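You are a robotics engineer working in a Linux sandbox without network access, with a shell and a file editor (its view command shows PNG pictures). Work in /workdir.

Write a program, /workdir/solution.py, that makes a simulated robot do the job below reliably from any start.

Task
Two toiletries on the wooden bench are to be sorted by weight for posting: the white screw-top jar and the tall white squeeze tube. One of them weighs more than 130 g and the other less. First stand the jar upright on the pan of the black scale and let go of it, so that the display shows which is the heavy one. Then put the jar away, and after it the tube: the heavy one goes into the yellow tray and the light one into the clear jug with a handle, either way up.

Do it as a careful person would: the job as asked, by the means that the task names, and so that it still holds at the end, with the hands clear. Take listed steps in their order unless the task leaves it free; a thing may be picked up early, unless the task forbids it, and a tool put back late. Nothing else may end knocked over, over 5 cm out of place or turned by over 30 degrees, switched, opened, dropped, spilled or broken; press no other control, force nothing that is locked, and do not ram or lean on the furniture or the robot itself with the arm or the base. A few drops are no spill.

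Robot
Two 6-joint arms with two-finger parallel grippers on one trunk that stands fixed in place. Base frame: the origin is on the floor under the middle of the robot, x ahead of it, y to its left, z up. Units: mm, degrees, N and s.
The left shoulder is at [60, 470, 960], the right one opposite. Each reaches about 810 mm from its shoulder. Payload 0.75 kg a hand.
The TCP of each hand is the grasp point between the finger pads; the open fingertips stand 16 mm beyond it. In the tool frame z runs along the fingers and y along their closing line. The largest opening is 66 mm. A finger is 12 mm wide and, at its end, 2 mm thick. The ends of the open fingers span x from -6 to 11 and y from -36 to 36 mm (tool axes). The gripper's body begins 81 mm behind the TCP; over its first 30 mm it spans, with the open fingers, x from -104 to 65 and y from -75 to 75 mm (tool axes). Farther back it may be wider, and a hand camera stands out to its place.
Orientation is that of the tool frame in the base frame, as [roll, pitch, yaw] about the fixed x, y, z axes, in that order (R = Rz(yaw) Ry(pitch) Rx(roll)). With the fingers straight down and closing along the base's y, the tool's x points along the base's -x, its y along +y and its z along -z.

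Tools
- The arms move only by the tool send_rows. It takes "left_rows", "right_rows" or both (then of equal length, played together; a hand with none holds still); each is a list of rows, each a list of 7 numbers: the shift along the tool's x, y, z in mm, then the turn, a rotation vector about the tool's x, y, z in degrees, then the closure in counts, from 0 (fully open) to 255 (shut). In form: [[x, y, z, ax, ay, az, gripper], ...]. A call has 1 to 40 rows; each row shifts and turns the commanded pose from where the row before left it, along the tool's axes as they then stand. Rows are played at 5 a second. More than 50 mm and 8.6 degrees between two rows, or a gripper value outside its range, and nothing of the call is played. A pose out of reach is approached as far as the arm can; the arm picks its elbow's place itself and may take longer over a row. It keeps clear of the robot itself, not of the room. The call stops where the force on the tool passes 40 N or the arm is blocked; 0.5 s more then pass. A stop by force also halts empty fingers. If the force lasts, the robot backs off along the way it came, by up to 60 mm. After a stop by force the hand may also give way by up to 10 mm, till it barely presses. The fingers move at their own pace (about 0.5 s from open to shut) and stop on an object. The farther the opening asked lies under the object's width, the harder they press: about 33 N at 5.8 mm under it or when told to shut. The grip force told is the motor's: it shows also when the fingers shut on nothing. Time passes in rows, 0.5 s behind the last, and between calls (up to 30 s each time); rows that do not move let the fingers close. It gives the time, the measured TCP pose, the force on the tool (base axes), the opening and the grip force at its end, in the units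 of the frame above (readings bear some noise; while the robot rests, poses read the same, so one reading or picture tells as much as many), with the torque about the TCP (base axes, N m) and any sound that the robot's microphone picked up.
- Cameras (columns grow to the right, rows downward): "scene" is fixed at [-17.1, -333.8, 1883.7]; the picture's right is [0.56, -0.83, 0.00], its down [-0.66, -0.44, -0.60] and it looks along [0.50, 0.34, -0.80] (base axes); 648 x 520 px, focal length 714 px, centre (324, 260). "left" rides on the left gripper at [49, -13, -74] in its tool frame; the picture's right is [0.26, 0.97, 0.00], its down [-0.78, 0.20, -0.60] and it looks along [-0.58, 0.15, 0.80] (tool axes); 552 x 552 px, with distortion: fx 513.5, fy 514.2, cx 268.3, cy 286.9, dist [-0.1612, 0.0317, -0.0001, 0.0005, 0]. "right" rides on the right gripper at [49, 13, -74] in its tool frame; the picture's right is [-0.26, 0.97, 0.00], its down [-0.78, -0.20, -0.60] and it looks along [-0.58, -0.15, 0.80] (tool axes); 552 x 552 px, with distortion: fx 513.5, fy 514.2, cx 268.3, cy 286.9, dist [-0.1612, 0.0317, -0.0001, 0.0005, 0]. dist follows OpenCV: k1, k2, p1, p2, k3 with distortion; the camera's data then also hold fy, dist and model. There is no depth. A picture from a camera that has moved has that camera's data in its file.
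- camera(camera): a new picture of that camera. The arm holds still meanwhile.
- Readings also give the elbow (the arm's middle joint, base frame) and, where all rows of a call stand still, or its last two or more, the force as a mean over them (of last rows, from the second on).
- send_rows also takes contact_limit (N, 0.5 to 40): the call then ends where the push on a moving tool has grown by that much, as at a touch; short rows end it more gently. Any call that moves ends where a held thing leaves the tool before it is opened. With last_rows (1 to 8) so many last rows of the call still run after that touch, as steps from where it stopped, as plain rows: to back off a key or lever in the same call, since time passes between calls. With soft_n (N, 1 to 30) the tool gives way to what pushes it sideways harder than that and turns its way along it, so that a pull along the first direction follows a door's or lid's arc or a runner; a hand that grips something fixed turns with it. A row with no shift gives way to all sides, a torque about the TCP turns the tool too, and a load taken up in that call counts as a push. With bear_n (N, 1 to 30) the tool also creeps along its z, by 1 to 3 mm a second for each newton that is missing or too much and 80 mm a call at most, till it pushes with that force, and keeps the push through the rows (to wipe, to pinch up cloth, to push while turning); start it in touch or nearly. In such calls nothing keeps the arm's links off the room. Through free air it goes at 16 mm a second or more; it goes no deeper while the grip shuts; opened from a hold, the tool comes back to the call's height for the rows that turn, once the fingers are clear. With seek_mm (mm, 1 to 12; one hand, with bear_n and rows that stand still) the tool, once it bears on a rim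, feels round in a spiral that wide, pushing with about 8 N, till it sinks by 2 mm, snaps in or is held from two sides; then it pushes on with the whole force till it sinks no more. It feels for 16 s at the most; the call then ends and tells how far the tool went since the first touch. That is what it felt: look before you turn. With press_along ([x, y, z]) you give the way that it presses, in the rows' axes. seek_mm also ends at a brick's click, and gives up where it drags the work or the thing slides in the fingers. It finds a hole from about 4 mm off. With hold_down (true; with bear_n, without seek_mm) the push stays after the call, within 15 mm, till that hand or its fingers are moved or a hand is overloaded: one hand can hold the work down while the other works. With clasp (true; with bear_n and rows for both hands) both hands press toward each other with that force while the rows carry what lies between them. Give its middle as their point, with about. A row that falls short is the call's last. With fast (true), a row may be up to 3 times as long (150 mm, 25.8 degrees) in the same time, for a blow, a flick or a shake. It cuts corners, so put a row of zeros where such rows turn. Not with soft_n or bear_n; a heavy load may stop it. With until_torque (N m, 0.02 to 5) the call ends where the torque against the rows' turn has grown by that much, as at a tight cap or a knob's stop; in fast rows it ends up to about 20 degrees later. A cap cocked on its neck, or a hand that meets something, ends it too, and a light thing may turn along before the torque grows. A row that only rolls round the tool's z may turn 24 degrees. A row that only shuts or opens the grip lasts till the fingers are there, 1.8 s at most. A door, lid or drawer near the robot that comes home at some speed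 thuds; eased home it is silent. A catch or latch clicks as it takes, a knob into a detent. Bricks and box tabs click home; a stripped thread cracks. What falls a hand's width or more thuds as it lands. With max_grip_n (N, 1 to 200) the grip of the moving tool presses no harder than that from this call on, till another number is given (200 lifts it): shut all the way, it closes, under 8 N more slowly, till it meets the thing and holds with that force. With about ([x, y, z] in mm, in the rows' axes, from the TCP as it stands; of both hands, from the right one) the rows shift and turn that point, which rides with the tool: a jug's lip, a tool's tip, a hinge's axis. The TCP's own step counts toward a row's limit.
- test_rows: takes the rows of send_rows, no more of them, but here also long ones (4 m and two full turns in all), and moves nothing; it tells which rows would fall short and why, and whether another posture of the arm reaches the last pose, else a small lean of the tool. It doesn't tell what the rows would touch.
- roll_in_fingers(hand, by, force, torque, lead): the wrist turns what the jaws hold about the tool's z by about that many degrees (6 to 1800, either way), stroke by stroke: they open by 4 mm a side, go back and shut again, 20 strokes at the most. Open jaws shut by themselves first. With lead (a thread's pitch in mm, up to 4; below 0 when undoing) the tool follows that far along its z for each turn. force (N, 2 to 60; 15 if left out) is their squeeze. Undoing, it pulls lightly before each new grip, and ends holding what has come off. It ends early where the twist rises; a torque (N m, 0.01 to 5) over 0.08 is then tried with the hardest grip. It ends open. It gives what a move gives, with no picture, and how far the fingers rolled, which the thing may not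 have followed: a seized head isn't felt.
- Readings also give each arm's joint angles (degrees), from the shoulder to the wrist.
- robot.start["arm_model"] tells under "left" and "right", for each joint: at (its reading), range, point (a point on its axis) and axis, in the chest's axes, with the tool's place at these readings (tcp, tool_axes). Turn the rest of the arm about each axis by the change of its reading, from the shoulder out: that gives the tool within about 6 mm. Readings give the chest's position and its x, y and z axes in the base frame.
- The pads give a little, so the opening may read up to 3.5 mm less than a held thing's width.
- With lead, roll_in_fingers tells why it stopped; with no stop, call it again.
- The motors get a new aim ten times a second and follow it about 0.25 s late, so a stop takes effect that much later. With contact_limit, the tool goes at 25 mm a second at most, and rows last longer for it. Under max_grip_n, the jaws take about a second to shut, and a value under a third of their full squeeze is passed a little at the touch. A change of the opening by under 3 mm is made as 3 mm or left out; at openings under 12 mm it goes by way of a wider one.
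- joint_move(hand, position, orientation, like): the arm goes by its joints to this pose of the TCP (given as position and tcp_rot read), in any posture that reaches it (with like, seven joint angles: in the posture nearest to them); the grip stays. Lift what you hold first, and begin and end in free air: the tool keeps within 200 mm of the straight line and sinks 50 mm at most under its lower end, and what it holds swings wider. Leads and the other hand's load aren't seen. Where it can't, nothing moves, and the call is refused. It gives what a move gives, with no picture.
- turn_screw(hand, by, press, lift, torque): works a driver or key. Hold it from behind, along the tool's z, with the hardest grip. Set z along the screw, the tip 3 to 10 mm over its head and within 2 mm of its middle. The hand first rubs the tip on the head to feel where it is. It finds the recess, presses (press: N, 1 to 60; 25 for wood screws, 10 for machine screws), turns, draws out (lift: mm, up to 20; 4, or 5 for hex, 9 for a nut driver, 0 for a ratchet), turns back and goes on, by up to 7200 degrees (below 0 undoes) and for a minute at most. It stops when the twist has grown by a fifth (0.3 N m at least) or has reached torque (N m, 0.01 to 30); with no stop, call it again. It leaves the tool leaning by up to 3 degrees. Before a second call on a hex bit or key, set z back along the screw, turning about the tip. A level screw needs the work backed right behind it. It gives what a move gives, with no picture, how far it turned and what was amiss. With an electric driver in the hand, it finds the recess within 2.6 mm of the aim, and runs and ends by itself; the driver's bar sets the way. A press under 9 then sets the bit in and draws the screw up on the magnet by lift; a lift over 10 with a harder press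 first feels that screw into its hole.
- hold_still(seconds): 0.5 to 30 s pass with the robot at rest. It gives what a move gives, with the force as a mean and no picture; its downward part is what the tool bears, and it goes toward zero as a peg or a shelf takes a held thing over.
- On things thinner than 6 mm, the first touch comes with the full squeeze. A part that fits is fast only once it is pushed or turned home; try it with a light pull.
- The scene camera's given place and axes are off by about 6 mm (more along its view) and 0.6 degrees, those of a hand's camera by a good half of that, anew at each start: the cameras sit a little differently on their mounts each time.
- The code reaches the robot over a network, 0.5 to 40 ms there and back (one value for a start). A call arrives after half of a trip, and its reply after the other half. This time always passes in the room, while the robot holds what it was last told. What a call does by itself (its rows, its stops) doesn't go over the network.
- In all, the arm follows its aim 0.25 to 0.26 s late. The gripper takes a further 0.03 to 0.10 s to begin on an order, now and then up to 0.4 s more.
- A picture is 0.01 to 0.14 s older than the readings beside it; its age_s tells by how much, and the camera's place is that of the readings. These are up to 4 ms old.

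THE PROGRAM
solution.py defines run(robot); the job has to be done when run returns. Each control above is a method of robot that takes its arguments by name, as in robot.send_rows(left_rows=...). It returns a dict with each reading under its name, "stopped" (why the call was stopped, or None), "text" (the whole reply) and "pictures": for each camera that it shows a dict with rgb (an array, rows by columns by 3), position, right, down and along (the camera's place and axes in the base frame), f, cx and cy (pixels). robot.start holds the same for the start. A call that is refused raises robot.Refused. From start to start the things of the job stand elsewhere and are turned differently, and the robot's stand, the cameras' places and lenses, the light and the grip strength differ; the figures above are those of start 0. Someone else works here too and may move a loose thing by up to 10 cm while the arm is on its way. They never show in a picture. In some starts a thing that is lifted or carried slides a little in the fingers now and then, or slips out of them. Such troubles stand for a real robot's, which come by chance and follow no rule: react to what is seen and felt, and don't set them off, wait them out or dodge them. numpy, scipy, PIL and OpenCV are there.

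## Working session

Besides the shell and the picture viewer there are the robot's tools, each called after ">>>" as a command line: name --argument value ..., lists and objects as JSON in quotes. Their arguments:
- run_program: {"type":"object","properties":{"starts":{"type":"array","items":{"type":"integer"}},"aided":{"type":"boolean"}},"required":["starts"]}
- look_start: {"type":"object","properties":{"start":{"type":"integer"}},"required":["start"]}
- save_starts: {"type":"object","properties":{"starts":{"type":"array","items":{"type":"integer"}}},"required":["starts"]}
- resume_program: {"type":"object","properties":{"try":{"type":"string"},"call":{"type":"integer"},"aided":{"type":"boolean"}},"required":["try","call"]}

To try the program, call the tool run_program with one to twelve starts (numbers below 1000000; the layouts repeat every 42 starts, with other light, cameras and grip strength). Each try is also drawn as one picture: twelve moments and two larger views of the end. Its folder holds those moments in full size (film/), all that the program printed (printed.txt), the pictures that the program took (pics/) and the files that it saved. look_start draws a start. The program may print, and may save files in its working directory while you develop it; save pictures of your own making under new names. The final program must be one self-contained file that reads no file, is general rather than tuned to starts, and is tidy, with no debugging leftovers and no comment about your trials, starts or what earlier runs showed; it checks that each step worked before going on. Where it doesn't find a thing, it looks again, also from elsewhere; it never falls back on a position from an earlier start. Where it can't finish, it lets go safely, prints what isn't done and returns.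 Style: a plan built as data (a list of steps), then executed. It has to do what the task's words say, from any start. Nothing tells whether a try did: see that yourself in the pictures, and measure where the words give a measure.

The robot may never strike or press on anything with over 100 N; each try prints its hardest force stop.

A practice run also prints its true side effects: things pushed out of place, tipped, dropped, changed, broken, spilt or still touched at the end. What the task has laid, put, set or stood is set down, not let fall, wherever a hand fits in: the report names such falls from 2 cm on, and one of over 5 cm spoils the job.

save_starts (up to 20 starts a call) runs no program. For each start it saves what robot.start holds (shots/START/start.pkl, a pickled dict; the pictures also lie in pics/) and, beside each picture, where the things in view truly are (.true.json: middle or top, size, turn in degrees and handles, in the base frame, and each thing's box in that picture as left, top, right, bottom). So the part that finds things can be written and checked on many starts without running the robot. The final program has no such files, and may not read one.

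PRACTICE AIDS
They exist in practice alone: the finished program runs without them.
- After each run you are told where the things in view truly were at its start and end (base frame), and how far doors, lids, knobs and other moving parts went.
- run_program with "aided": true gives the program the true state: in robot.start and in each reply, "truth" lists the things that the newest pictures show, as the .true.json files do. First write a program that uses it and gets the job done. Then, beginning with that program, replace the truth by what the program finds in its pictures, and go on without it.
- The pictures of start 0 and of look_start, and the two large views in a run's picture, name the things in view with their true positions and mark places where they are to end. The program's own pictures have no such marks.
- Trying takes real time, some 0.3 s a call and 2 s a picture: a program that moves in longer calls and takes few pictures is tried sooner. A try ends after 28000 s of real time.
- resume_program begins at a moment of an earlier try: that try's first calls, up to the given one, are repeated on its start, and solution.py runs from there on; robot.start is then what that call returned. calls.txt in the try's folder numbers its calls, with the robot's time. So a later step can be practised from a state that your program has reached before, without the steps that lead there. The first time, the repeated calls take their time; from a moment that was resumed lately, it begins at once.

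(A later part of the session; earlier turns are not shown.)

```bash
cd /workdir && cat src/60_plan.py
```

```text
# ---------------------------------------------------------------- choosing poses and routes

APPROACH = 95
ROUTE_ROOM = 24
ANY_SIDE = tuple(range(0, 360, 15))
FLAT_SIDES = (0, 180, 10, -10, 170, 190, 20, -20, 160, 200)


@dataclass(eq=False)
class Hold:
    """A way to hold a thing: how high on it the fingertips reach, and from which sides."""
    tips: float
    sides: tuple
    cost: float
    width: float
    shallow: float = 0
    end: np.ndarray = field(default_factory=pose)


HOLDS = {
    "jar": (Hold(52, ANY_SIDE, 0, 50), Hold(61, ANY_SIDE, 0.7, 50), Hold(86, ANY_SIDE, 2, 45),
            Hold(93, ANY_SIDE, 4, 45), Hold(52, ANY_SIDE, 3, 50, shallow=8)),
    "tube": (Hold(100, FLAT_SIDES, 0, 17), Hold(126, FLAT_SIDES, 0.3, 12),
             Hold(136, FLAT_SIDES, 1, 10), Hold(146, FLAT_SIDES, 2.5, 8),
             Hold(35, ANY_SIDE, 5, 30, shallow=8), Hold(85, ANY_SIDE, 5, 34, shallow=11),
             Hold(108, ANY_SIDE, 6, 36, shallow=12),
             Hold(128, ANY_SIDE, 5, 30, shallow=8, end=KINDS["tube"].upended),
             Hold(144, ANY_SIDE, 5, 30, shallow=8, end=KINDS["tube"].upended)),
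}


@dataclass
class Landing:
    """Where a thing can be stood: spots with their costs, and the upright way down to them."""
    spots: np.ndarray
    costs: np.ndarray
    run_in: float


@dataclass
class Grasp:
    arm: Arm
    hold: Hold
    hand: np.ndarray
    on_thing: np.ndarray
    cost: float


class Space:
    """The free room among the things on the bench."""

    def __init__(self, bench, without=None):
        self.bench, self.without = bench, without

    def gap(self, points):
        return np.minimum(self.bench.gaps(points, self.without), points[..., 2] - BENCH_Z).min(-1)

    def room(self, arm, hands, opening, cargo=None):
        """For each pose, the least spare distance around the arm, the fingers and the cargo."""
        hands = np.reshape(hands, (-1, 4, 4))
        gaps = [self.gap(arm.forearms(hands)) - ARM_RADIUS + 10,
                self.gap(apply(hands, PALM.skin)) - 6,
                self.gap(apply(hands, fingers(round(opening)).skin))]
        if cargo is not None:
            gaps.append(self.gap(apply(hands, cargo)))
        return np.min(gaps, axis=0)

    def cheapest(self, arm, hands, costs, opening, backs, bound):
        """Index and total of the pose whose cost and lack of room add up to the least.

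        The room is also taken with the hand drawn back along its fingers by each of `backs`.
        """
        best, order = None, np.argsort(costs)
        for first in range(0, len(order), 12):
            batch = order[first:first + 12]
            batch = batch[costs[batch] < bound]
            if not len(batch):
                break
            room = np.min([self.room(arm, hands[batch] @ pose((0, 0, -back)), opening)
                           for back in backs], axis=0)
            totals = costs[batch] + 10 * np.maximum(1 - room / ROUTE_ROOM, 0) ** 2
            totals[room < 2] = np.inf
            if totals.min() < bound:
                best, bound = batch[totals.argmin()], totals.min()
        return best, np.inf if best is None else bound

    def route(self, arm, goal, step, cargo=None):
        """The lowest way to the goal that keeps clear of things: up, across and down."""
        start = arm.hand
        ends = list(zip((start, goal), self.room(arm, (start, goal), arm.opening, cargo)))
        heights = start[2, 3], goal[2, 3]
        levels = [max(heights) + rise for rise in (0, 20, 45, 75, 110, 150, 200)]
        best, least_lack = None, np.inf
        for level in [None] + levels:
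            corners = [start, goal]
            if level:
                corners[1:1] = [arm.lifted(end, level - end[2, 3]) for end in corners
                                if level > end[2, 3] + 1]
            if not np.isfinite(arm.strain(corners[1:])).all():
                continue
            legs = list(zip(corners, corners[1:]))
            checks = [hand for leg in legs for hand in arm.swing(*leg, 12)]
            rooms = self.room(arm, checks, arm.opening, cargo)
            wanted = [min(ROUTE_ROOM, *(room - 2 + 0.3 * distance(hand, end) for end, room in ends))
                      for hand in checks]
            lack = max(np.max(wanted - rooms), 0)
            if lack < least_lack and rooms.min() > min(6, ends[0][1] - 2, ends[1][1] - 2):
                best = [hand for leg in legs for hand in (*arm.swing(*leg, step), leg[1])]
                least_lack = lack
            if least_lack == 0:
                break
        if best is None:
            raise Setback(f"the {arm.side} arm finds no free way")
        return best


def reaches(spots):
    """Level distance of each spot from each shoulder."""
    return np.array([np.linalg.norm((spots - at)[..., :2], axis=-1) for at in SHOULDERS.values()])


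def landing(bench, holder):
    """The spots on the scale's pan, in the tray or in the jug."""
    kind = KINDS[holder]
    if holder == "scale":
        offsets = np.array(list(product(range(-36, 37, 12), range(-36, 37, 12), (0,))))
        leeway = (26, 26, 1)
    elif holder == "tray":
        offsets = np.array(list(product(range(-40, 41, 20), (-12, 0, 12), (0,))))
        leeway = (30, 15, 1)
    else:
        # The fingers may not fit into the jug's mouth all the way down.
        offsets = np.outer((0, 5, 9, 13, 17, 22), (0, 0, 1))
        leeway = (1, 1, 4)
    centre = (PAN_X if holder == "scale" else 0, 0, kind.floor)
    spots = apply(bench.frames[holder], offsets + centre)
    costs = ((offsets / leeway) ** 2).sum(1)
    if holder == "scale":
        # Either hand may have to fetch the thing from there.
        costs += ((np.maximum(reaches(spots) - 710, 0) / 25) ** 2).sum(0)
    return Landing(spots, costs - costs.min(), kind.height - kind.floor + 22)


def stopover(bench, name, holder):
    """Bare spots among the things, handy for the hand nearest the holder."""
    places = np.array([frame[:2, 3] for frame in bench.first_frames.values()])
    spots = grid(places.min(0) + (0, -60), places.max(0) + (0, 60), 25)
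    spots = np.c_[spots, np.full(len(spots), BENCH_Z)]
    covered = np.any([bench.over(other, spots[:, :2]) for other in bench.frames], axis=0)
    gaps = np.min([bench.gaps(spots + (0, 0, z)) for z in (20, 60, 100)], axis=0)
    costs = ((reaches(spots)[reaches(bench.middle(holder)).argmin()] - 500) / 90) ** 2 + ((70 - gaps) / 10) ** 2
    for other in HOLDS.keys() & bench.frames.keys() - {name}:
        apart = np.linalg.norm((spots - bench.middle(other))[:, :2], axis=1)
        costs += (np.maximum(190 - apart, 0) / 20) ** 2
    is_bare = ~covered & (gaps > 45)
    return Landing(spots[is_bare], costs[is_bare], 25)


def choose_placing(space, arm, in_hand, opening, goal, bound):
    """The hand's pose that stands a held thing on one of the spots, and the cost of it."""
    spins = np.array([pose(turn=(0, 0, spin)) for spin in range(0, 360, 10)]) @ inverse(in_hand)
    hands = np.tile(spins, (len(goal.spots), 1, 1))
    hands[:, :3, 3] += np.repeat(goal.spots, len(spins), axis=0)
    if not len(hands):
        return None, np.inf
    costs = np.repeat(goal.costs, len(spins))
    costs += (arm.strain(hands) + arm.strain(pose((0, 0, goal.run_in)) @ hands)) / 2
    index, cost = space.cheapest(arm, hands, costs, opening + 6, (0, 45), bound)
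    return None if index is None else hands[index], cost


def grasps(arm, name, frame):
    """For each hold and tilt, the costs and poses of taking the thing from each side."""
    for hold, tilt in product(HOLDS[name], range(15, 90, 5)):
        at = (0, 0, hold.tips + 16 * np.cos(np.radians(tilt)))
        on_thing = np.array([hold.end @ pose(at, facing(side, tilt)) for side in hold.sides])
        on_thing = on_thing @ pose((0, 0, -hold.shallow))
        hands = frame @ on_thing
        costs = arm.strain(hands) + arm.strain(hands @ pose((0, 0, -APPROACH))) / 2
        costs += hold.cost + ((tilt - 40) / 30) ** 2 + (hands[:, 2, 1] / 0.15) ** 2
        if hold.sides is FLAT_SIDES:
            costs += (np.sin(np.radians(hold.sides)) / 0.3) ** 2
        if np.isfinite(costs).any() and KINDS[name].shape.gaps(apply(on_thing[0], PALM.skin)).min() > 14:
            yield costs, hold, hands, on_thing


def choose_grasp(bench, arms, name, goal, bound):
    """The cheapest grasp from which the same hand can also stand the thing at the goal."""
    space = Space(bench, without=name)
    options = [(arm, *option) for arm in arms for option in grasps(arm, name, bench.frames[name])]
    best = None
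    for arm, costs, hold, hands, on_thing in sorted(options, key=lambda option: option[1].min()):
        index, cost = space.cheapest(arm, hands, costs, FULL_OPENING, (0, APPROACH / 2, APPROACH), bound)
        if index is None:
            continue
        in_hand = inverse(on_thing[index]) @ hold.end
        placing, more = choose_placing(space, arm, in_hand, hold.width, goal, bound - cost)
        if placing is None:
            continue
        # It costs extra if the hand has to climb over something on the way.
        way = arm.swing(*(arm.lifted(end, goal.run_in + 20) for end in (hands[index], placing)), 25)
        cost += more + 8 * (space.room(arm, way, hold.width).min() < 8)
        if cost < bound:
            best, bound = Grasp(arm, hold, hands[index], on_thing[index], cost), cost
    return best


def vantages(bench, arm, name, point, best_range):
    """Poses from which the hand's camera has a clear view of a point of a thing, the handiest first."""
    def is_clear(hand):
        sight = np.linspace((hand @ arm.mount)[:3, 3], point, 30)
        return Space(bench).room(arm, hand, FULL_OPENING)[0] > 34 and bench.gaps(sight, name).min() > 22

    options = []
    for farther, tilt, aside in product((0, 50, 110, 190), (-10, 0, 10, 20, 30), (0, -22, 22, -45, 45)):
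        axes = pose(turn=facing(arm.heading_to(point) + aside, tilt))
        back = apply(axes @ arm.mount, (0, 0, best_range + farther))
        hand = nudged(axes, point - back)
        cost = arm.strain(hand) + farther / 40 + ((tilt - 8) / 14) ** 2 + (aside / 35) ** 2
        options.append((float(cost), hand))
    options.sort(key=lambda option: option[0])
    return (hand for cost, hand in options if np.isfinite(cost) and is_clear(hand))
```

```bash
cd /workdir && cat src/70_job.py
```

```text
# ---------------------------------------------------------------- seeing from the hand

HAND_REACHES = (20, 14, 10, 7, 5, 3, 2, 2)


def register(bench, arm, view, scene, target):
    """Set the hand's pose right from the known things in its picture.

    The target's own place is refined along with it.
    What the hand holds counts as the scene camera sees it.
    """
    frames, now = dict(bench.frames), arm.hand
    spreads = np.r_[1.2 * arm.doubt(), 6, 6, 10]

    def hand(x):
        return nudged(now, x[:3], x[3:6])

    def placed(name, x):
        if name == arm.cargo:
            return hand(x) @ arm.in_hand
        return nudged(frames[name], (x[6], x[7], 0), (0, 0, x[8])) if name == target else frames[name]

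    def from_hand(name):
        return Term(view, KINDS[name].shape, lambda x: inverse(hand(x) @ arm.mount) @ placed(name, x),
                    bench.unhidden(view, name, frames[name]))

    def from_scene(name, free):
        return Term(scene, KINDS[name].shape, lambda x: inverse(scene.camera) @ placed(name, x), free, 0.4)

    def settle(start):
        view.camera = hand(start) @ arm.mount
        terms = [from_hand(name) for name in frames] + scene_terms
        x = fit(terms, spreads, HAND_REACHES, start)
        return sum(term.evidence(x) for term in terms) - 0.01 * np.sum((x / spreads) ** 2), x

    scene_terms = []
    if target in frames:
        scene_terms.append(from_scene(target, bench.unhidden(scene, target, frames[target])))
    if arm.cargo:
        beside_arm = scene.valid.copy()
        arm.hide_in(scene, beside_arm, 1, with_cargo=False)
        scene_terms.append(from_scene(arm.cargo, beside_arm))
    cameras = rough_cameras(view, frames, now @ arm.mount, spreads[:3].max(), 2.5 * spreads[3:6].max())
    starts = [np.r_[difference(now, camera @ inverse(arm.mount)), 0, 0, 0] for camera in cameras]
    evidence, x = max(map(settle, [np.zeros(9), *starts]), key=lambda result: result[0])
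    if evidence < 0.15:
        view.camera = now @ arm.mount
        return
    view.camera = hand(x) @ arm.mount
    arm.learn(hand(x))
    if target in frames and bench.judge(view, target, placed(target, x)).support > 0.35:
        bench.frames[target] = placed(target, x)


def pinched_width(name, in_hand):
    """How thick the thing is between the finger pads."""
    x, y, z = apply(in_hand, KINDS[name].shape.skin).T
    pinched = y[(np.abs(x - 4) < 8) & (np.abs(z + 6) < 22)]
    return np.ptp(pinched) if len(pinched) else 0


def slid(arm, x):
    """The held thing's pose in the hand after a shift (down, across, between the pads) and a turn."""
    down = -arm.hand[2, :3] * (1, 0, 1)
    down /= np.linalg.norm(down)
    shift = x[0] * down + x[1] * np.cross((0, 1, 0), down) + (0, x[2], 0)
    return pose(shift, x[3:]) @ arm.in_hand


def feel_in_hand(arm):
    """The pose in the hand of a thing held by its flat sides: it hangs, and its taper tells the slide."""
    poses = [slid(arm, (slide, 0, 0, 0, 0, 0)) for slide in range(0, 57, 2)]
    misfits = np.abs([pinched_width(arm.cargo, held) - arm.pad_give - arm.opening for held in poses])
    fitting = np.flatnonzero(misfits < misfits.min() + 0.7)
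    return poses[0 if fitting[0] == 0 else fitting[len(fitting) // 2]]


def see_in_hand(arm, picture):
    """The held thing's pose in the hand, allowing for its sliding and swinging in the fingers."""
    shape, to_camera = KINDS[arm.cargo].close_up or KINDS[arm.cargo].shape, inverse(arm.mount)
    # So close by, the picture is out of focus.
    view = View(picture, shrink=2)
    view.camera = arm.mount
    view.cover(view.free, fingers(round(arm.opening)), np.eye(4), 3)
    edges = view.soft_edges(3)

    def rough_score(x):
        _, pixels, normals = view.outline(shape, to_camera @ slid(arm, x))
        return (sample(edges, pixels) * doubled(normals)).sum()

    def settle(start):
        term = Term(view, shape, lambda x: to_camera @ slid(arm, start + x), view.free)
        x = fit([term], (3, 3, 1, 1.5, 5, 1.5), (10, 7, 5, 3, 2, 2))
        # The pads give a little, but the fingers cannot be far inside the thing.
        overlap = max(pinched_width(arm.cargo, slid(arm, start + x)) - arm.opening - 4, 0)
        doubt = 0.005 * np.sum(((start + x) / (14, 6, 1, 1.5, 3, 1.5)) ** 2) + min(0.04 * overlap, 0.1)
        return term.evidence(x) - doubt, start + x

    guesses = np.array(list(product(range(-3, 46, 3), range(-10, 11, 5), (0,), (0,), range(-16, 17, 8), (0,))))
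    scores = np.array([rough_score(x) for x in guesses])
    starts = [np.zeros(6), *guesses[peaks(guesses * (1, 0.6, 0, 0, 0.3, 0), scores, 5, 5)]]
    evidence, x = max(map(settle, starts), key=lambda result: result[0])
    return slid(arm, x) if evidence > 0.08 else arm.in_hand


def rough_cameras(view, frames, camera, span_mm, span_deg):
    """A few poses near the camera's at which the things' outlines meet edges best."""
    to_camera, points, tips = inverse(camera), [], []
    for name, frame in frames.items():
        own, pixels, normals = view.outline(KINDS[name].shape, to_camera @ frame, 7)
        depths = apply(to_camera @ frame, own)[:, 2:]
        near = (np.abs(pixels - view.centre) < 380).all(1) & (depths[:, 0] > 20)
        for store, places in ((points, pixels), (tips, pixels + normals)):
            store.append((np.c_[(places - view.centre) / view.focal, np.ones(len(own))] * depths)[near])
    points, tips = np.vstack(points), np.vstack(tips)
    if len(points) < 10:
        return []
    edges = view.soft_edges(4)
    angles = np.arange(-span_deg, span_deg + 0.1, 0.8)
    turns = np.array(list(product(angles, angles, np.linspace(-span_deg, span_deg, 5) / 2)))
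    matrices = Rotation.from_rotvec(turns, degrees=True).as_matrix().astype(np.float32)
    shifts = rosette(1.1 * span_mm)
    scores = []
    for shift in shifts @ camera[:3, :3]:
        pixels, ends = (view.project((p - shift).astype(np.float32) @ matrices) for p in (points, tips))
        scores.append((sample(edges, pixels) * doubled(ends - pixels)).sum((1, 2)))
    scores = np.array(scores)
    return [pose(shifts[scores[:, k].argmax()]) @ camera @ pose(turn=turns[k])
            for k in peaks(turns * (1, 1, 0.4), scores.max(0), 1.5, 3)]


# ---------------------------------------------------------------- the job

class Job:
    def __init__(self, robot):
        self.robot = robot
        self.arms = [Arm(robot, "left"), Arm(robot, "right")]
        self.bench = Bench()
        self.scene = self.first_scene = None
        self.destinations = {}
        self.holder = self.grasp = self.taken_from = None

    @property
    def carrier(self):
        return next((arm for arm in self.arms if arm.cargo), None)

    # Looking

    def picture(self, camera):
        return self.robot.camera(camera=camera)["pictures"][camera]

    def look_at_scene(self):
        """A new scene picture; returns how each thing that is not in a hand was found."""
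        self.scene = View(self.picture("scene"))
        if self.first_scene:
            self.scene.camera = self.first_scene.camera
            self.scene.compare_with(self.first_scene)
        for arm in self.arms:
            arm.hide_in(self.scene, self.scene.free, 5)
        held = self.carrier and self.carrier.cargo
        return {name: self.bench.update(self.scene, name) for name in KINDS if name != held}

    def look_from_hand(self, arm, target=None):
        """A picture from the hand, which sets its pose and the target's place right."""
        picture = self.picture(arm.side)
        view = View(picture)
        arm.reading = view.camera @ inverse(arm.given_mount)
        view.camera = arm.hand @ arm.mount
        view.cover(view.free, fingers(round(arm.opening)), arm.hand, 8)
        if arm.cargo:
            is_flat = self.grasp.hold.sides is FLAT_SIDES
            arm.in_hand = feel_in_hand(arm) if is_flat else see_in_hand(arm, picture)
            view.cover(view.free, KINDS[arm.cargo].shape, arm.hand @ arm.in_hand, 8)
        register(self.bench, arm, view, self.scene, target)
        return view

    def search_with_hands(self, name):
        """Look over the bench from several places, beginning where the thing was last."""
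        places = [np.array([x, y, BENCH_Z]) for x, y in product((500, 650), (0, -250, 250))]
        if name in self.bench.frames:
            places.insert(0, self.bench.middle(name))
            del self.bench.frames[name]
        for place in places:
            for arm in sorted(self.arms, key=lambda arm: np.linalg.norm(arm.shoulder - place)):
                vantage = next(vantages(self.bench, arm, name, place, 420), None)
                if vantage is not None:
                    self.travel(arm, vantage)
                    view = self.look_from_hand(arm)
                    self.park(arm)
                    if self.bench.update(view, name) == "moved":
                        if not self.bench.belies(self.scene, name):
                            return
                        del self.bench.frames[name]
        raise Setback(f"the {name} is nowhere to be seen")

    def survey(self):
        """Find every thing, with the arms out of the way."""
        for arm in self.arms:
            self.park(arm)
        states = self.look_at_scene()
        if not self.first_scene and len(self.bench.frames) > 1:
            self.bench.calibrate(self.scene)
            self.first_scene, self.bench.first_frames = self.scene, dict(self.bench.frames)
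        for name, state in states.items():
            if state == "lost":
                self.search_with_hands(name)

    # Moving

    def travel(self, arm, goal):
        if arm.cargo:
            cargo = apply(arm.in_hand, KINDS[arm.cargo].shape.skin[::5])
            arm.follow(Space(self.bench).route(arm, goal, 18, cargo))
        else:
            arm.follow(Space(self.bench).route(arm, goal, 32))

    def park(self, arm):
        goal = arm.hand_at(arm.park_joints)
        if distance(arm.hand, goal) > 40:
            self.travel(arm, goal)

    def withdraw(self, arm, run_up=0):
        """Take the open fingers away from what they are around."""
        if run_up:
            arm.go_straight(arm.lifted(arm.hand, run_up), 10)
        for back, rise in ((APPROACH, 15), (60, 25), (30, 40), (0, 60)):
            goal = arm.lifted(arm.hand @ pose((0, 0, -back)), rise)
            if np.isfinite(arm.strain(goal)):
                arm.go_straight(goal, 14)
                break
        if arm.closure:
            arm.set_opening(FULL_OPENING)

    # Picking and placing

    def landings(self, name):
        """Where to take the thing and at what cost: its holder, or else a spot from which that is easier."""
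        return product((45, 120), (landing(self.bench, self.holder), stopover(self.bench, name, self.holder)))

    def plan_grasp(self, name):
        for bound, goal in self.landings(name):
            self.grasp = choose_grasp(self.bench, self.arms, name, goal, bound)
            if self.grasp:
                return self.grasp.arm
        raise Setback(f"no hand can get at the {name}")

    def aim(self, arm, name, is_close):
        """The grasp's pose after a fresh look. From close by, only the hand's pose is set right."""
        view = self.look_from_hand(arm, None if is_close else name)
        if self.bench.judge(view, name, self.bench.frames[name]).support < 0.3:
            raise Setback(f"the {name} is not in front of the hand")
        return self.bench.frames[name] @ self.grasp.on_thing

    def pick(self, arm, name):
        vantage = next(vantages(self.bench, arm, name, self.bench.middle(name), 320), None)
        if vantage is not None:
            self.travel(arm, vantage)
            self.look_at_scene()
            view = self.look_from_hand(arm, name)
            if is_lying(self.bench.frames[name]):
                self.bench.frames[name] = self.bench.end_for_end(view, name, self.bench.frames[name]).frame
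            if self.plan_grasp(name) is not arm:
                raise Setback(f"the {name} is not for the {arm.side} hand after all")
        self.travel(arm, self.grasp.hand @ pose((0, 0, -APPROACH)))
        if "moved" in self.look_at_scene().values():
            raise Setback("something on the bench was moved")
        arm.go_straight(self.aim(arm, name, False) @ pose((0, 0, -48)), 12, tolerance=3)
        goal = self.aim(arm, name, True)
        for _ in range(3):
            arm.go_straight(goal, 9, tolerance=2.5)
            goal = self.aim(arm, name, True)
            if miss(arm.hand, goal) < 4:
                break
        self.grip_and_lift(arm, name)

    def grip_and_lift(self, arm, name):
        """Lift the thing a little; if it stays behind in the fingers, begin again."""
        middle, start = KINDS[name].shape.middle, self.bench.middle(name)
        self.grip(arm, name)
        gripped = apply(arm.in_hand, middle)
        arm.go_straight(arm.lifted(arm.hand, 30), 9)
        self.watch_cargo(arm)
        if np.linalg.norm(apply(arm.in_hand, middle) - gripped) > 15:
            self.put_back(arm)
            raise Setback(f"the {name} slid in the fingers")
        for holder in ("tray", "jug"):
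            if self.bench.over(holder, start[:2]):
                arm.go_straight(raised(arm.hand, KINDS[holder].height), 9)

    def grip(self, arm, name):
        self.taken_from = arm.hand, self.bench.middle(name)
        in_hand = inverse(arm.hand) @ self.bench.frames[name]
        arm.set_opening(0)
        # The fingers centre the thing between them and square it to their faces.
        pinch = apply(in_hand, (0, 0, inverse(in_hand)[2, 3]))
        square = np.degrees(np.cross((0, 1, 0), in_hand[:3, 2]) * in_hand[1, 2])
        in_hand = pose(pinch * (1, 0, 1), square) @ pose(-pinch) @ in_hand
        width = pinched_width(name, in_hand)
        if not max(0.4 * width, 2) < arm.opening < width + 12:
            raise Setback(f"the fingers closed to {arm.opening} mm on the {name}")
        arm.cargo, arm.in_hand, arm.pad_give = name, in_hand, width - arm.opening
        del self.bench.frames[name]

    def watch_cargo(self, arm):
        """See how the thing sits in the hand and where that is; tell whether the bench is as it was."""
        if arm.opening < 2:
            raise Setback(f"the {arm.cargo} has slipped out")
        is_still = "moved" not in self.look_at_scene().values()
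        self.look_from_hand(arm)
        return is_still

    def plan_placing(self, arm):
        """The hand's pose for setting its cargo down, and the upright way down to it."""
        in_hand = arm.in_hand @ self.grasp.hold.end
        for bound, goal in self.landings(arm.cargo):
            hand, _ = choose_placing(Space(self.bench), arm, in_hand, self.grasp.hold.width, goal, bound + 15)
            if hand is not None:
                return hand, goal.run_in
        name = arm.cargo
        self.put_back(arm)
        raise Setback(f"there is no place in reach for the {name}")

    def release(self, arm):
        openings = np.minimum(arm.opening + np.array([26, 18, 10]), FULL_OPENING)
        roomy = [o for o in openings if Space(self.bench).room(arm, arm.hand, o)[0] > 4]
        arm.set_opening(max(roomy, default=openings[-1]))
        self.bench.settle(arm.cargo, arm.hand @ arm.in_hand)
        arm.cargo = None
        self.withdraw(arm, 0 if roomy else 30)

    def put_back(self, arm):
        """Let go of the held thing where it was taken from."""
        hand, middle = self.taken_from
        goal = nudged(hand, middle - apply(hand @ arm.in_hand, KINDS[arm.cargo].shape.middle))
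        if distance(arm.hand, goal) > 35:
            self.travel(arm, raised(goal, 20))
        arm.sink_onto(goal)
        self.release(arm)

    def set_down(self, arm):
        goal, run_in = self.plan_placing(arm)
        standing = goal @ arm.in_hand
        self.travel(arm, raised(goal, run_in))
        for height in np.linspace(run_in, 18, int(run_in / 55) + 1):
            arm.go_straight(raised(standing @ inverse(arm.in_hand), height), 9, tolerance=4)
            if not self.watch_cargo(arm):
                raise Setback("something on the bench was moved")
        goal, foot = standing @ inverse(arm.in_hand), (standing @ self.grasp.hold.end)[:3, 3]
        if foot[2] - self.bench.ground(arm.cargo, foot[None, :2])[0] < 1:
            arm.sink_onto(goal)
        else:
            arm.go_straight(goal, 4, tolerance=3)
        self.release(arm)

    def recover(self):
        """Bring the hands into a state from which a step can begin anew."""
        for arm in self.arms:
            if arm.cargo and arm.opening < 2:
                self.release(arm)
            elif arm.cargo:
                arm.go_straight(arm.lifted(arm.hand, 30), 9)
                self.watch_cargo(arm)
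            elif Space(self.bench).room(arm, arm.hand, FULL_OPENING)[0] < 15:
                arm.set_opening(min(arm.opening + 18, FULL_OPENING))
                self.withdraw(arm)
            elif arm.closure:
                arm.set_opening(FULL_OPENING)

    # The steps of the plan

    def put(self, name, holder):
        self.holder = holder
        for _ in range(5):
            if not self.carrier:
                self.survey()
                if self.bench.holds(holder, name):
                    return
                self.pick(self.plan_grasp(name), name)
            self.set_down(self.carrier)
        raise Setback(f"the {name} does not stay where it is put")

    def weigh(self, name, other):
        self.put(name, "scale")
        grams = self.read_scale()
        print(f"The {name} weighs {grams} g.")
        heavy, light = (name, other) if grams > LIMIT_G else (other, name)
        self.destinations = {heavy: "tray", light: "jug"}

    def read_scale(self):
        display = apply(self.bench.frames["scale"], (DISPLAY_X, 0, KINDS["scale"].floor))
        for skip, arm in product((0, 3, 6), sorted(self.arms, key=lambda arm: arm.doubt().sum())):
            vantage = next(islice(vantages(self.bench, arm, "scale", display, 260), skip, None), None)
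            if vantage is None:
                continue
            self.travel(arm, vantage)
            self.look_at_scene()
            view, scale = self.look_from_hand(arm, "scale"), self.bench.frames["scale"]
            grams = read_display(view, scale, self.bench.unhidden(view, "scale", scale))
            if grams:
                return grams
            self.park(arm)
        raise Setback("the display cannot be read")

    def put_away(self, name):
        self.put(name, self.destinations[name])

    def confirm(self, *names):
        for name in names:
            self.put_away(name)

    def attempt(self, step):
        for tries in range(TRIES_PER_STEP):
            try:
                if tries:
                    self.recover()
                getattr(self, step.action)(*step.things)
                return True
            except (Setback, self.robot.Refused) as why:
                print(f"Setback at '{step.words}': {why}")
        return False

    def give_up(self):
        """Stand down what is still held, and clear the hands."""
        for _ in range(3):
            try:
                self.recover()
                if self.carrier:
                    self.put_back(self.carrier)
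                for arm in self.arms:
                    self.park(arm)
                return
            except (Setback, self.robot.Refused) as why:
                print(f"Setback at letting go: {why}")


@dataclass(frozen=True)
class Step:
    words: str
    action: str
    things: tuple = ()


TRIES_PER_STEP = 8
PLAN = [
    Step("find the things on the bench", "survey"),
    Step("stand the jar on the scale", "put", ("jar", "scale")),
    Step("read the jar's weight", "weigh", ("jar", "tube")),
    Step("put the jar away", "put_away", ("jar",)),
    Step("put the tube away", "put_away", ("tube",)),
    Step("see that both are where they belong", "confirm", ("jar", "tube")),
]


def run(robot):
    job = Job(robot)
    for index, step in enumerate(PLAN):
        if not job.attempt(step):
            job.give_up()
            print("Not done:", "; ".join(left.words for left in PLAN[index:]))
            return
    print("Done:", ", ".join(f"the {name} is in the {holder}" for name, holder in job.destinations.items()))
```

```bash
cd /workdir && cat src/30_view.py src/40_bench.py
```

```text
# ---------------------------------------------------------------- pictures

def camera_pose(picture):
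    axes = np.column_stack([picture["right"], picture["down"], picture["along"]])
    return pose(picture["position"], Rotation.from_matrix(axes).as_matrix())


def sample(image, pixels):
    flat = pixels.reshape(-1, 2).astype(np.float32)
    block = np.resize(flat, (len(flat) // 1024 + 1, 1024, 2))
    values = cv2.remap(image, block, None, cv2.INTER_LINEAR).reshape(-1, *image.shape[2:])
    return values[:len(flat)].reshape(*pixels.shape[:-1], *image.shape[2:])


def doubled(normals):
    """Directions at twice their angle, so that opposite ones count alike."""
    x, y = normals[..., 0], normals[..., 1]
    return np.stack([x * x - y * y, 2 * x * y], -1)


def within(polygon, pixels, margin):
    legs = np.roll(polygon, -1, 0) - polygon
    normals = legs[:, ::-1] * (1, -1) / (np.linalg.norm(legs, axis=1)[:, None] + 1e-9)
    return (pixels @ normals.T - (polygon * normals).sum(1) < -margin).all(1)


def soft_step(values, width):
    return (0.5 + 0.5 * np.tanh(values / width)).astype(np.float32)


class View:
    """A picture freed of distortion, with its edges and its camera's pose.

    Methods that take `seen` want the shape's pose in the camera's frame.
    """

    def __init__(self, picture, shrink=1):
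        rgb = picture["rgb"]
        self.camera = camera_pose(picture)
        self.focal = picture["f"]
        self.centre = np.array([picture["cx"], picture["cy"]], float)
        valid = np.ones(rgb.shape[:2], np.uint8)
        if "dist" in picture:
            lens = np.array([[self.focal, 0, picture["cx"]], [0, picture["fy"], picture["cy"]],
                             [0, 0, 1]])
            self.centre += 20
            ideal = np.array([[self.focal, 0, self.centre[0]], [0, self.focal, self.centre[1]],
                              [0, 0, 1]])
            maps = cv2.initUndistortRectifyMap(lens, np.array(picture["dist"], float), None, ideal,
                                               (rgb.shape[1] + 40, rgb.shape[0] + 40), cv2.CV_32FC1)
            valid = cv2.remap(valid, *maps, cv2.INTER_NEAREST)
            rgb = cv2.remap(rgb, *maps, cv2.INTER_LINEAR, borderMode=cv2.BORDER_REPLICATE)
        rgb, valid = (cv2.resize(image, None, fx=1 / shrink, fy=1 / shrink, interpolation=cv2.INTER_AREA)
                      for image in (rgb, valid))
        self.focal, self.centre = self.focal / shrink, (self.centre + 0.5) / shrink - 0.5
        self.rgb = rgb.astype(np.float32)
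        self.valid = cv2.erode(valid, np.ones((5, 5), np.uint8), borderValue=0)
        self.free = self.valid.copy()
        self.changed = None
        red, green, blue = cv2.split(self.rgb / 160)
        self.tones = cv2.merge([(red + green + blue) / 3, 2 * (red - green), 2 * (green - blue)])
        self.tensor = cv2.GaussianBlur(self.gradients(0.8), (0, 0), 0.7)
        # A broad slope of brightness, such as glare, is no edge.
        glare = cv2.erode(self.tensor[..., 2], np.ones((11, 11), np.uint8))[..., None]
        self.edges = self.tensor[..., :2] / (self.tensor[..., 2:] + 3 * glare + 0.025 ** 2)

    def gradients(self, blur):
        """Structure tensor: the doubled direction of the gradient, then its energy."""
        tones = cv2.GaussianBlur(self.tones, (0, 0), blur)
        gx, gy = (cv2.Sobel(tones, cv2.CV_32F, *order, scale=1 / 8) for order in ((1, 0), (0, 1)))
        return np.dstack([(gx * gx - gy * gy).sum(2), 2 * (gx * gy).sum(2),
                          (gx * gx + gy * gy).sum(2)])

    def soft_edges(self, blur):
        tensor = self.gradients(blur) * blur ** 2
        return tensor[..., :2] / (tensor[..., 2:] + 0.05 ** 2) * self.free[..., None]

    @cached_property
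    def logs(self):
        return np.log(cv2.GaussianBlur(self.rgb, (0, 0), 1) + 4)

    def compare_with(self, earlier):
        """Note how much each pixel differs from an earlier picture of the same fixed camera."""
        change = cv2.blur(self.logs - earlier.logs, (3, 3))
        self.changed = soft_step(np.abs(change - np.median(change, (0, 1))).max(2) - 0.09, 0.03)

    @cached_property
    def colours(self):
        """How much each pixel looks white, yellow or black beside the bench's wood."""
        warmth, light = self.logs[..., 0] - self.logs[..., 2], self.logs.mean(2)
        spots = grid(*BENCH_AREA, 15)
        pixels = self.project(apply(inverse(self.camera), np.c_[spots, np.full(len(spots), BENCH_Z)]))
        pixels = pixels[sample(self.free, pixels) > 0]
        warmths, lights = (sample(image, pixels) if len(pixels) else image for image in (warmth, light))
        wood = max(np.percentile(warmths, 62), 0.2)
        warmth, light = warmth / wood, light - np.median(lights[warmths >= np.median(warmths)])
        return {"white": soft_step(0.85 - warmth, 0.15) * soft_step(light + 0.6, 0.15),
                "yellow": soft_step(warmth - 0.9, 0.2) * soft_step(light + 0.7, 0.15),
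                "black": soft_step(0.75 - warmth, 0.2) * (0.6 + 0.4 * soft_step(-light, 0.3))}

    def project(self, points):
        return self.focal * points[..., :2] / np.maximum(points[..., 2:], 1) + self.centre

    def hulls(self, shape, seen):
        """Each part's silhouette, as points of the shape and as pixels."""
        found = []
        for corners in shape.corners:
            points = apply(seen, corners)
            ahead = points[:, 2] > 12
            if ahead.sum() > 3:
                pixels = self.project(points[ahead]).astype(np.float32)
                order = cv2.convexHull(pixels, returnPoints=False).ravel()
                found.append((corners[ahead][order], pixels[order]))
        return found

    def cover(self, mask, shape, frame, margin):
        """Blank out in the mask what the shape hides, and some pixels around it."""
        for _, polygon in self.hulls(shape, inverse(self.camera) @ frame):
            polygon = np.round(polygon).astype(np.int32)
            cv2.fillConvexPoly(mask, polygon, 0)
            cv2.polylines(mask, [polygon], True, 0, 2 * margin + 1)

    def outline(self, shape, seen, step=4):
        """Points of the shape on its visible edges, their pixels and the normals there."""
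        hulls, eye = self.hulls(shape, seen), inverse(seen)[:3, 3]
        pieces = [shape.marks[((eye[:2] - shape.marks[:, :2]) * shape.marks[:, :2]).sum(1) > 0]]
        lines = [line for line in shape.lines if eye[2] > line[0, 2]]
        for index, loop in enumerate([hull[0] for hull in hulls] + lines):
            points, directions = walk(loop, step)
            pixels = self.project(apply(seen, points))
            is_line = index >= len(hulls)
            inside = np.zeros(len(points), bool)
            for other, (_, polygon) in enumerate(hulls):
                if other != index and (is_line or other or not shape.hollow):
                    inside |= within(polygon, pixels, 1.5 if is_line else -1)
            pieces.append(np.c_[points, directions][inside == is_line])
        points, directions = np.hsplit(np.vstack(pieces), 2)
        pixels = self.project(apply(seen, points))
        along = self.project(apply(seen, points + 0.5 * directions)) - pixels
        normals = along[:, ::-1] * (1, -1) / (np.linalg.norm(along, axis=1)[:, None] + 1e-9)
        return points, pixels, normals

    def nearest_edges(self, pixels, normals, reach):
        """Distance along each normal to the likeliest edge, and that edge's strength."""
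        offsets = np.arange(-reach - 1, reach + 2)
        tensor = sample(self.tensor, pixels[:, None] + offsets[:, None] * normals[:, None])
        across = 2 * (tensor[..., :2] * doubled(normals)[:, None]).sum(2) - tensor[..., 2]
        slope = np.sqrt(np.maximum(across, 0))
        before, here, after = slope[:, :-2], slope[:, 1:-1], slope[:, 2:]
        strength = here / (here + 0.04) * ((here >= before) & (here > after))
        best = (strength * np.exp(-(offsets[1:-1] / reach) ** 2)).argmax(1)
        at = np.arange(len(best)), best
        bend = np.minimum(before[at] - 2 * here[at] + after[at], -1e-9)
        fine = np.clip(0.5 * (before[at] - after[at]) / bend, -0.5, 0.5)
        return offsets[best + 1] + fine, strength[at]

    def support(self, shape, seen, free):
        """How well edges bear out the visible outline (0 to 1), and the share that is visible."""
        _, pixels, normals = self.outline(shape, seen)
        visible = sample(free, pixels) > 0
        if visible.sum() < 5:
            return 0.0, 0.0
        pixels, normals = pixels[visible], normals[visible]
        agreement = (sample(self.edges, pixels) * doubled(normals)).sum(1)
        # Short ends count nearly as much as long sides.
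        weights = 1 / (3 + (normals @ normals.T > 0.9).sum(1))
        return float(np.average(agreement, weights=weights)), float(visible.mean())


@dataclass
class Term:
    """A shape in a view; `seen` gives its pose in the camera's frame for some parameters."""
    view: View
    shape: Shape
    seen: Callable
    free: np.ndarray
    reach: float = 1.0

    def evidence(self, values):
        support, visible = self.view.support(self.shape, self.seen(values), self.free)
        return (support - 0.2) * visible ** 0.5

    def gaps(self, values, reach):
        """Per outline point: how it moves with each parameter, its edge's distance and weight."""
        points, pixels, normals = self.view.outline(self.shape, self.seen(values))
        visible = sample(self.free, pixels) > 0
        points, pixels, normals = points[visible], pixels[visible], normals[visible]
        if len(points) < 4:
            return np.zeros((0, len(values))), np.zeros(0), np.zeros(0)
        reach = max(2, round(reach * self.reach))
        slopes = [((self.view.project(apply(self.seen(values + step), points)) - pixels)
                   * normals).sum(1) / 0.05 for step in 0.05 * np.eye(len(values))]
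        gaps, strengths = self.view.nearest_edges(pixels, normals, reach)
        return np.column_stack(slopes) / reach, gaps / reach, (strengths / 0.6) ** 2


def fit(terms, spreads, reaches, start=None):
    """Parameters that lay the outlines on edges, held near zero by their expected spreads."""
    prior = np.asarray(spreads, float) ** -2
    values = np.zeros(len(prior)) if start is None else np.array(start, float)
    for reach in reaches:
        slopes, gaps, strengths = map(np.concatenate, zip(*(term.gaps(values, reach) for term in terms)))
        change = np.zeros(len(values))
        for _ in range(4):
            weights = strengths / (1 + ((gaps - slopes @ change) / 0.3) ** 2)
            change = np.linalg.solve(slopes.T @ (weights[:, None] * slopes) + np.diag(prior),
                                     slopes.T @ (weights * gaps) - prior * values)
        values = values + change
    return values


def peaks(places, scores, apart, count):
    """Indices of the best scores whose places lie some way from each other."""
    chosen = []
    for index in np.argsort(-scores)[:3000]:
        if all(np.linalg.norm(places[index] - places[other]) > apart for other in chosen):
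            chosen.append(index)
            if len(chosen) == count:
                break
    return chosen


# ---------------------------------------------------------------- finding things

FOUND = 0.47


def is_upright(frame):
    return frame[2, 2] > 0.97


def is_lying(frame):
    return abs(frame[2, 2]) < 0.3


def rosette(*radii):
    """The middle and eight spots on a circle of each radius."""
    return np.vstack([np.zeros((1, 3))] + [ring(0, radius)[::4] for radius in radii])


@dataclass
class Sighting:
    frame: np.ndarray
    support: float
    visible: float
    likeness: float

    @property
    def score(self):
        return self.support * self.visible ** 0.25 * min(1.0, 0.3 + self.likeness)


def best_of(sightings):
    return max(sightings, key=lambda s: s.score, default=Sighting(None, 0, 0, 0))


class Bench:
    """Where the things of the job were last seen; a thing in a hand is left out."""

    def __init__(self):
        self.frames = {}
        self.first_frames = {}

    def middle(self, name):
        return apply(self.frames[name], KINDS[name].shape.middle)

    def over(self, holder, spots):
        """Which of these spots (x, y) lie over the floor of the scale, the tray or the jug."""
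        frame = self.frames[holder]
        local = (spots - frame[:2, 3]) @ frame[:2, :2]
        return (np.abs(local) < np.array(KINDS[holder].floor_size) / 2).all(-1)

    def holds(self, holder, name):
        """Whether the thing stands on the scale's pan, or is in the tray or the jug."""
        if holder == "scale":
            on_pan = apply(inverse(self.frames[holder]), self.frames[name][:3, 3])[:2] - (PAN_X, 0)
            return is_upright(self.frames[name]) and np.abs(on_pan).max() < 52
        return bool(self.over(holder, self.middle(name)[:2]))

    def ground(self, name, spots):
        """Height of what the thing would rest on at these spots."""
        heights = np.full(len(spots), BENCH_Z)
        if KINDS[name].lying is not None:
            for holder in self.frames:
                heights[self.over(holder, spots)] = BENCH_Z + KINDS[holder].floor
        return heights

    def settle(self, name, frame):
        """Note a thing that was let go in this pose as resting on what is below."""
        if is_upright(frame):
            frame = pose(frame[:3, 3], rotation_vector(frame) * (0, 0, 1))
        lowest = apply(frame, KINDS[name].shape.skin)[:, 2].min()
        self.frames[name] = raised(frame, self.ground(name, frame[None, :2, 3])[0] - lowest)

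    def gaps(self, points, without=None):
        """Distance of each point from the nearest thing."""
        gaps = np.full(points.shape[:-1], 70.0)
        for name, frame in self.frames.items():
            if name != without:
                gaps = np.minimum(gaps, KINDS[name].shape.gaps(apply(inverse(frame), points)))
        return gaps

    def unhidden(self, view, name, frame):
        """The view's free pixels, less those where other things stand in front of this one."""
        free = view.free.copy()
        eye, middle = view.camera[:2, 3], apply(frame, KINDS[name].shape.middle)[:2]
        for other, other_frame in self.frames.items():
            if other == name or KINDS[other].height < 50 or self.over(other, middle):
                continue
            nearer = np.linalg.norm(self.middle(other)[:2] - eye) < np.linalg.norm(middle - eye)
            if nearer or KINDS[name].height < 50:
                view.cover(free, KINDS[other].shape, other_frame, 1)
        return free

    def likeness(self, view, name):
        """How much each pixel looks like the thing; what has not changed elsewhere does not."""
        colour = view.colours[KINDS[name].colour]
        if view.changed is None or name not in self.first_frames:
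            return colour
        unchanged = 1 - view.changed
        view.cover(unchanged, KINDS[name].shape, self.first_frames[name], 2)
        return colour * (1 - unchanged)

    def judge(self, view, name, frame):
        kind, free = KINDS[name], self.unhidden(view, name, frame)
        seen = inverse(view.camera) @ frame
        support, visible = view.support(kind.shape, seen, free)
        inner = view.project(apply(seen, 0.75 * kind.shape.skin[::17] + 0.25 * kind.shape.middle))
        inner = inner[sample(free, inner) > 0]
        likeness = sample(self.likeness(view, name), inner).mean() if len(inner) else 0
        return Sighting(frame, support, visible, float(likeness))

    def belies(self, scene, name):
        """Whether the scene camera has a good view of the thing's place, and nothing new is there."""
        sighting = self.judge(scene, name, self.frames[name])
        return name in self.first_frames and sighting.visible > 0.6 and sighting.likeness < 0.2

    def refine(self, view, name, frame):
        """Move a guessed pose until the outline lies on the picture's edges."""
        shape, to_camera = KINDS[name].shape, inverse(view.camera)
        middle = apply(frame, shape.middle)
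        zoom = max(1, round(view.focal / np.linalg.norm(middle - view.camera[:3, 3])))
        lean = 0.01 if frame[2, 2] > 0.9999 else 3

        def moved(x):
            return pose(middle + (x[0], x[1], 0), x[2:]) @ pose(-middle) @ frame

        term = Term(view, shape, lambda x: to_camera @ moved(x), self.unhidden(view, name, frame))
        change = fit([term], (10, 10, lean, lean, 15), (5 * zoom, 4 * zoom, 3 * zoom, 2, 2))
        return self.judge(view, name, moved(change * (1, 1, lean > 1, lean > 1, 1)))

    def end_for_end(self, view, name, frame):
        """The best sighting of a lying thing near this pose, with its ends either way round."""
        middle = apply(frame, KINDS[name].shape.middle)
        along = frame[:3, 2] * (1, 1, 0)
        return best_of(self.refine(view, name, pose(middle + shift * along, (0, 0, yaw)) @ pose(-middle) @ frame)
                       for shift, yaw in product((0, -10, 10, -20, 20), (0, 180)))

    def best_turned(self, view, name, frame):
        """The pose turned about the vertical to where it fits the picture best."""
        kind, free, to_camera = KINDS[name], self.unhidden(view, name, frame), inverse(view.camera)
        turned = [nudged(frame, turn=(0, 0, yaw)) for yaw in range(0, 360, 10)]
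        return max(turned, key=lambda f: view.support(kind.shape, to_camera @ f, free)[0] + kind.front * f[0, 0])

    def sweep(self, view, name, area, rests):
        """The likeliest poses of a thing anywhere in the area, in any of these resting poses."""
        kind, to_camera = KINDS[name], inverse(view.camera)
        spots = grid(*area, kind.search_step)
        spots = np.c_[spots, self.ground(name, spots)]
        middles = apply(to_camera, spots + (0, 0, apply(rests[0], kind.shape.middle)[2]))
        colour = self.likeness(view, name) * view.free
        keep = sample(cv2.blur(colour, (15, 15)), view.project(middles)) > 0.2
        if not keep.any():
            return []
        spots = spots[keep]
        step_px = kind.search_step * view.focal / np.median(middles[keep, 2])
        edges = view.soft_edges(np.clip(0.6 * step_px, 1.2, 8))
        scores = np.zeros((len(spots), len(rests)))
        tiles = np.unique(spots[:, :2] // 120, axis=0, return_inverse=True)[1].ravel()
        for tile, (k, rest) in product(range(tiles.max() + 1), enumerate(rests)):
            members = spots[tiles == tile]
            seen = to_camera @ pose(members.mean(0)) @ rest
            points, _, normals = view.outline(kind.shape, seen, 2 * kind.search_step)
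            if len(points):
                shifts = ((members - members.mean(0)) @ to_camera[:3, :3].T)[:, None]
                inner = 0.6 * points[::4] + 0.4 * kind.shape.middle
                likeness = sample(colour, view.project(apply(seen, inner) + shifts)).mean(1)
                rim = sample(edges, view.project(apply(seen, points) + shifts))
                support = (rim * doubled(normals)).sum(2).mean(1)
                scores[tiles == tile, k] = support * np.minimum(1, 0.3 + likeness)
        return [pose(spots[i]) @ rests[scores[i].argmax()]
                for i in peaks(spots, scores.max(1), 16, 8)]

    def leaning_in_jug(self, view, name):
        """The likeliest poses of the tube leaning in the jug, either way up."""
        kind, guesses = KINDS[name], []
        floor = self.frames["jug"][:3, 3] + (0, 0, KINDS["jug"].floor)
        for foot, top, yaw, end in product(rosette(20), rosette(30), kind.yaws,
                                           (np.eye(4), kind.upended)):
            lean = np.degrees(np.cross((0, 0, 1), top - foot) / 125) + (0.9, 0, 0)
            guesses.append(pose(floor + foot, lean) @ pose(turn=(0, 0, yaw)) @ end)
        to_camera = inverse(view.camera)
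        guesses.sort(key=lambda f: -view.support(kind.shape, to_camera @ f, view.free)[0])
        return guesses[:6]

    def collides(self, name, frame):
        points = apply(frame, KINDS[name].shape.skin[::7])
        points = points[points[:, 2] > points[:, 2].min() + 10]
        return np.mean(self.gaps(points, without=name) < 3) > 0.06

    def search(self, view, name):
        """The best sighting anywhere on the bench: standing, or else fallen over."""
        kind = KINDS[name]

        def refined(guesses):
            sightings = sorted((self.refine(view, name, guess) for guess in guesses),
                               key=lambda s: -s.score)
            return [s for s in sightings[:5] if not self.collides(name, s.frame)]

        standing = [pose(turn=(0, 0, yaw)) for yaw in kind.yaws]
        best = best_of(self.refine(view, name, self.best_turned(view, name, s.frame))
                       for s in refined(self.sweep(view, name, BENCH_AREA, standing))[:3])
        if best.score < 0.7 and kind.lying is not None and name in self.first_frames:
            lying = [pose(turn=(0, 0, yaw)) @ kind.lying for yaw in range(0, 360, 12)]
            best = best_of([best, *(self.end_for_end(view, name, s.frame)
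                                    for s in refined(self.sweep(view, name, BENCH_AREA, lying))[:2])])
            if kind.upended is not None and "jug" in self.frames:
                best = best_of([best, *refined(self.leaning_in_jug(view, name))])
        nearby = [] if best.frame is None else [nudged(best.frame, shift) for shift in rosette(6)]
        return best_of([best, *refined(nearby)])

    def calibrate(self, view):
        """Set the camera's pose right along with the things' places, from their known sizes."""
        names = list(self.frames)

        def camera(x):
            return nudged(view.camera, x[:3], x[3:6])

        def placed(name, x):
            ahead, aside, yaw = x[6:].reshape(-1, 3)[names.index(name)]
            return nudged(self.frames[name], (ahead, aside, 0), (0, 0, yaw))

        def term(name):
            return Term(view, KINDS[name].shape, lambda x: inverse(camera(x)) @ placed(name, x),
                        self.unhidden(view, name, self.frames[name]))

        spreads = np.r_[6, 6, 6, 0.6, 0.6, 0.6, np.tile((25, 25, 10), len(names))]
        x = fit([term(name) for name in names], spreads, (4, 3, 3, 2, 2, 2))
        view.camera, self.frames = camera(x), {name: placed(name, x) for name in names}

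    def update(self, view, name):
        """Look for a thing; tell whether it is "still", "moved", "hidden" or "lost"."""
        old = self.frames.get(name)
        as_was = stay = best = best_of([])
        if old is not None:
            as_was = self.judge(view, name, old)
            if as_was.visible < 0.25:
                return "hidden"
            stay = self.refine(view, name, old)
            if stay.support < 0.55 and KINDS[name].upended is not None and self.holds("jug", name):
                stay = best_of([stay, *(self.refine(view, name, f) for f in self.leaning_in_jug(view, name))])
            best = stay
        if stay.support < 0.55 or stay.likeness < 0.4:
            found = self.search(view, name)
            if found.score > max(FOUND, stay.score + 0.1):
                best = found
        if best.support + 0.2 * best.likeness < 0.47 or best.likeness < 0.3:
            return "lost"
        if old is not None:
            shift = np.linalg.norm(apply(best.frame, KINDS[name].shape.middle) - self.middle(name))
            # The less there is to be seen, the more clearly a small move has to show.
            if shift < 5 or (shift < 20 and best.support - as_was.support < 0.8 - 0.7 * as_was.visible):
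                return "still"
        self.frames[name] = best.frame
        return "moved"
```

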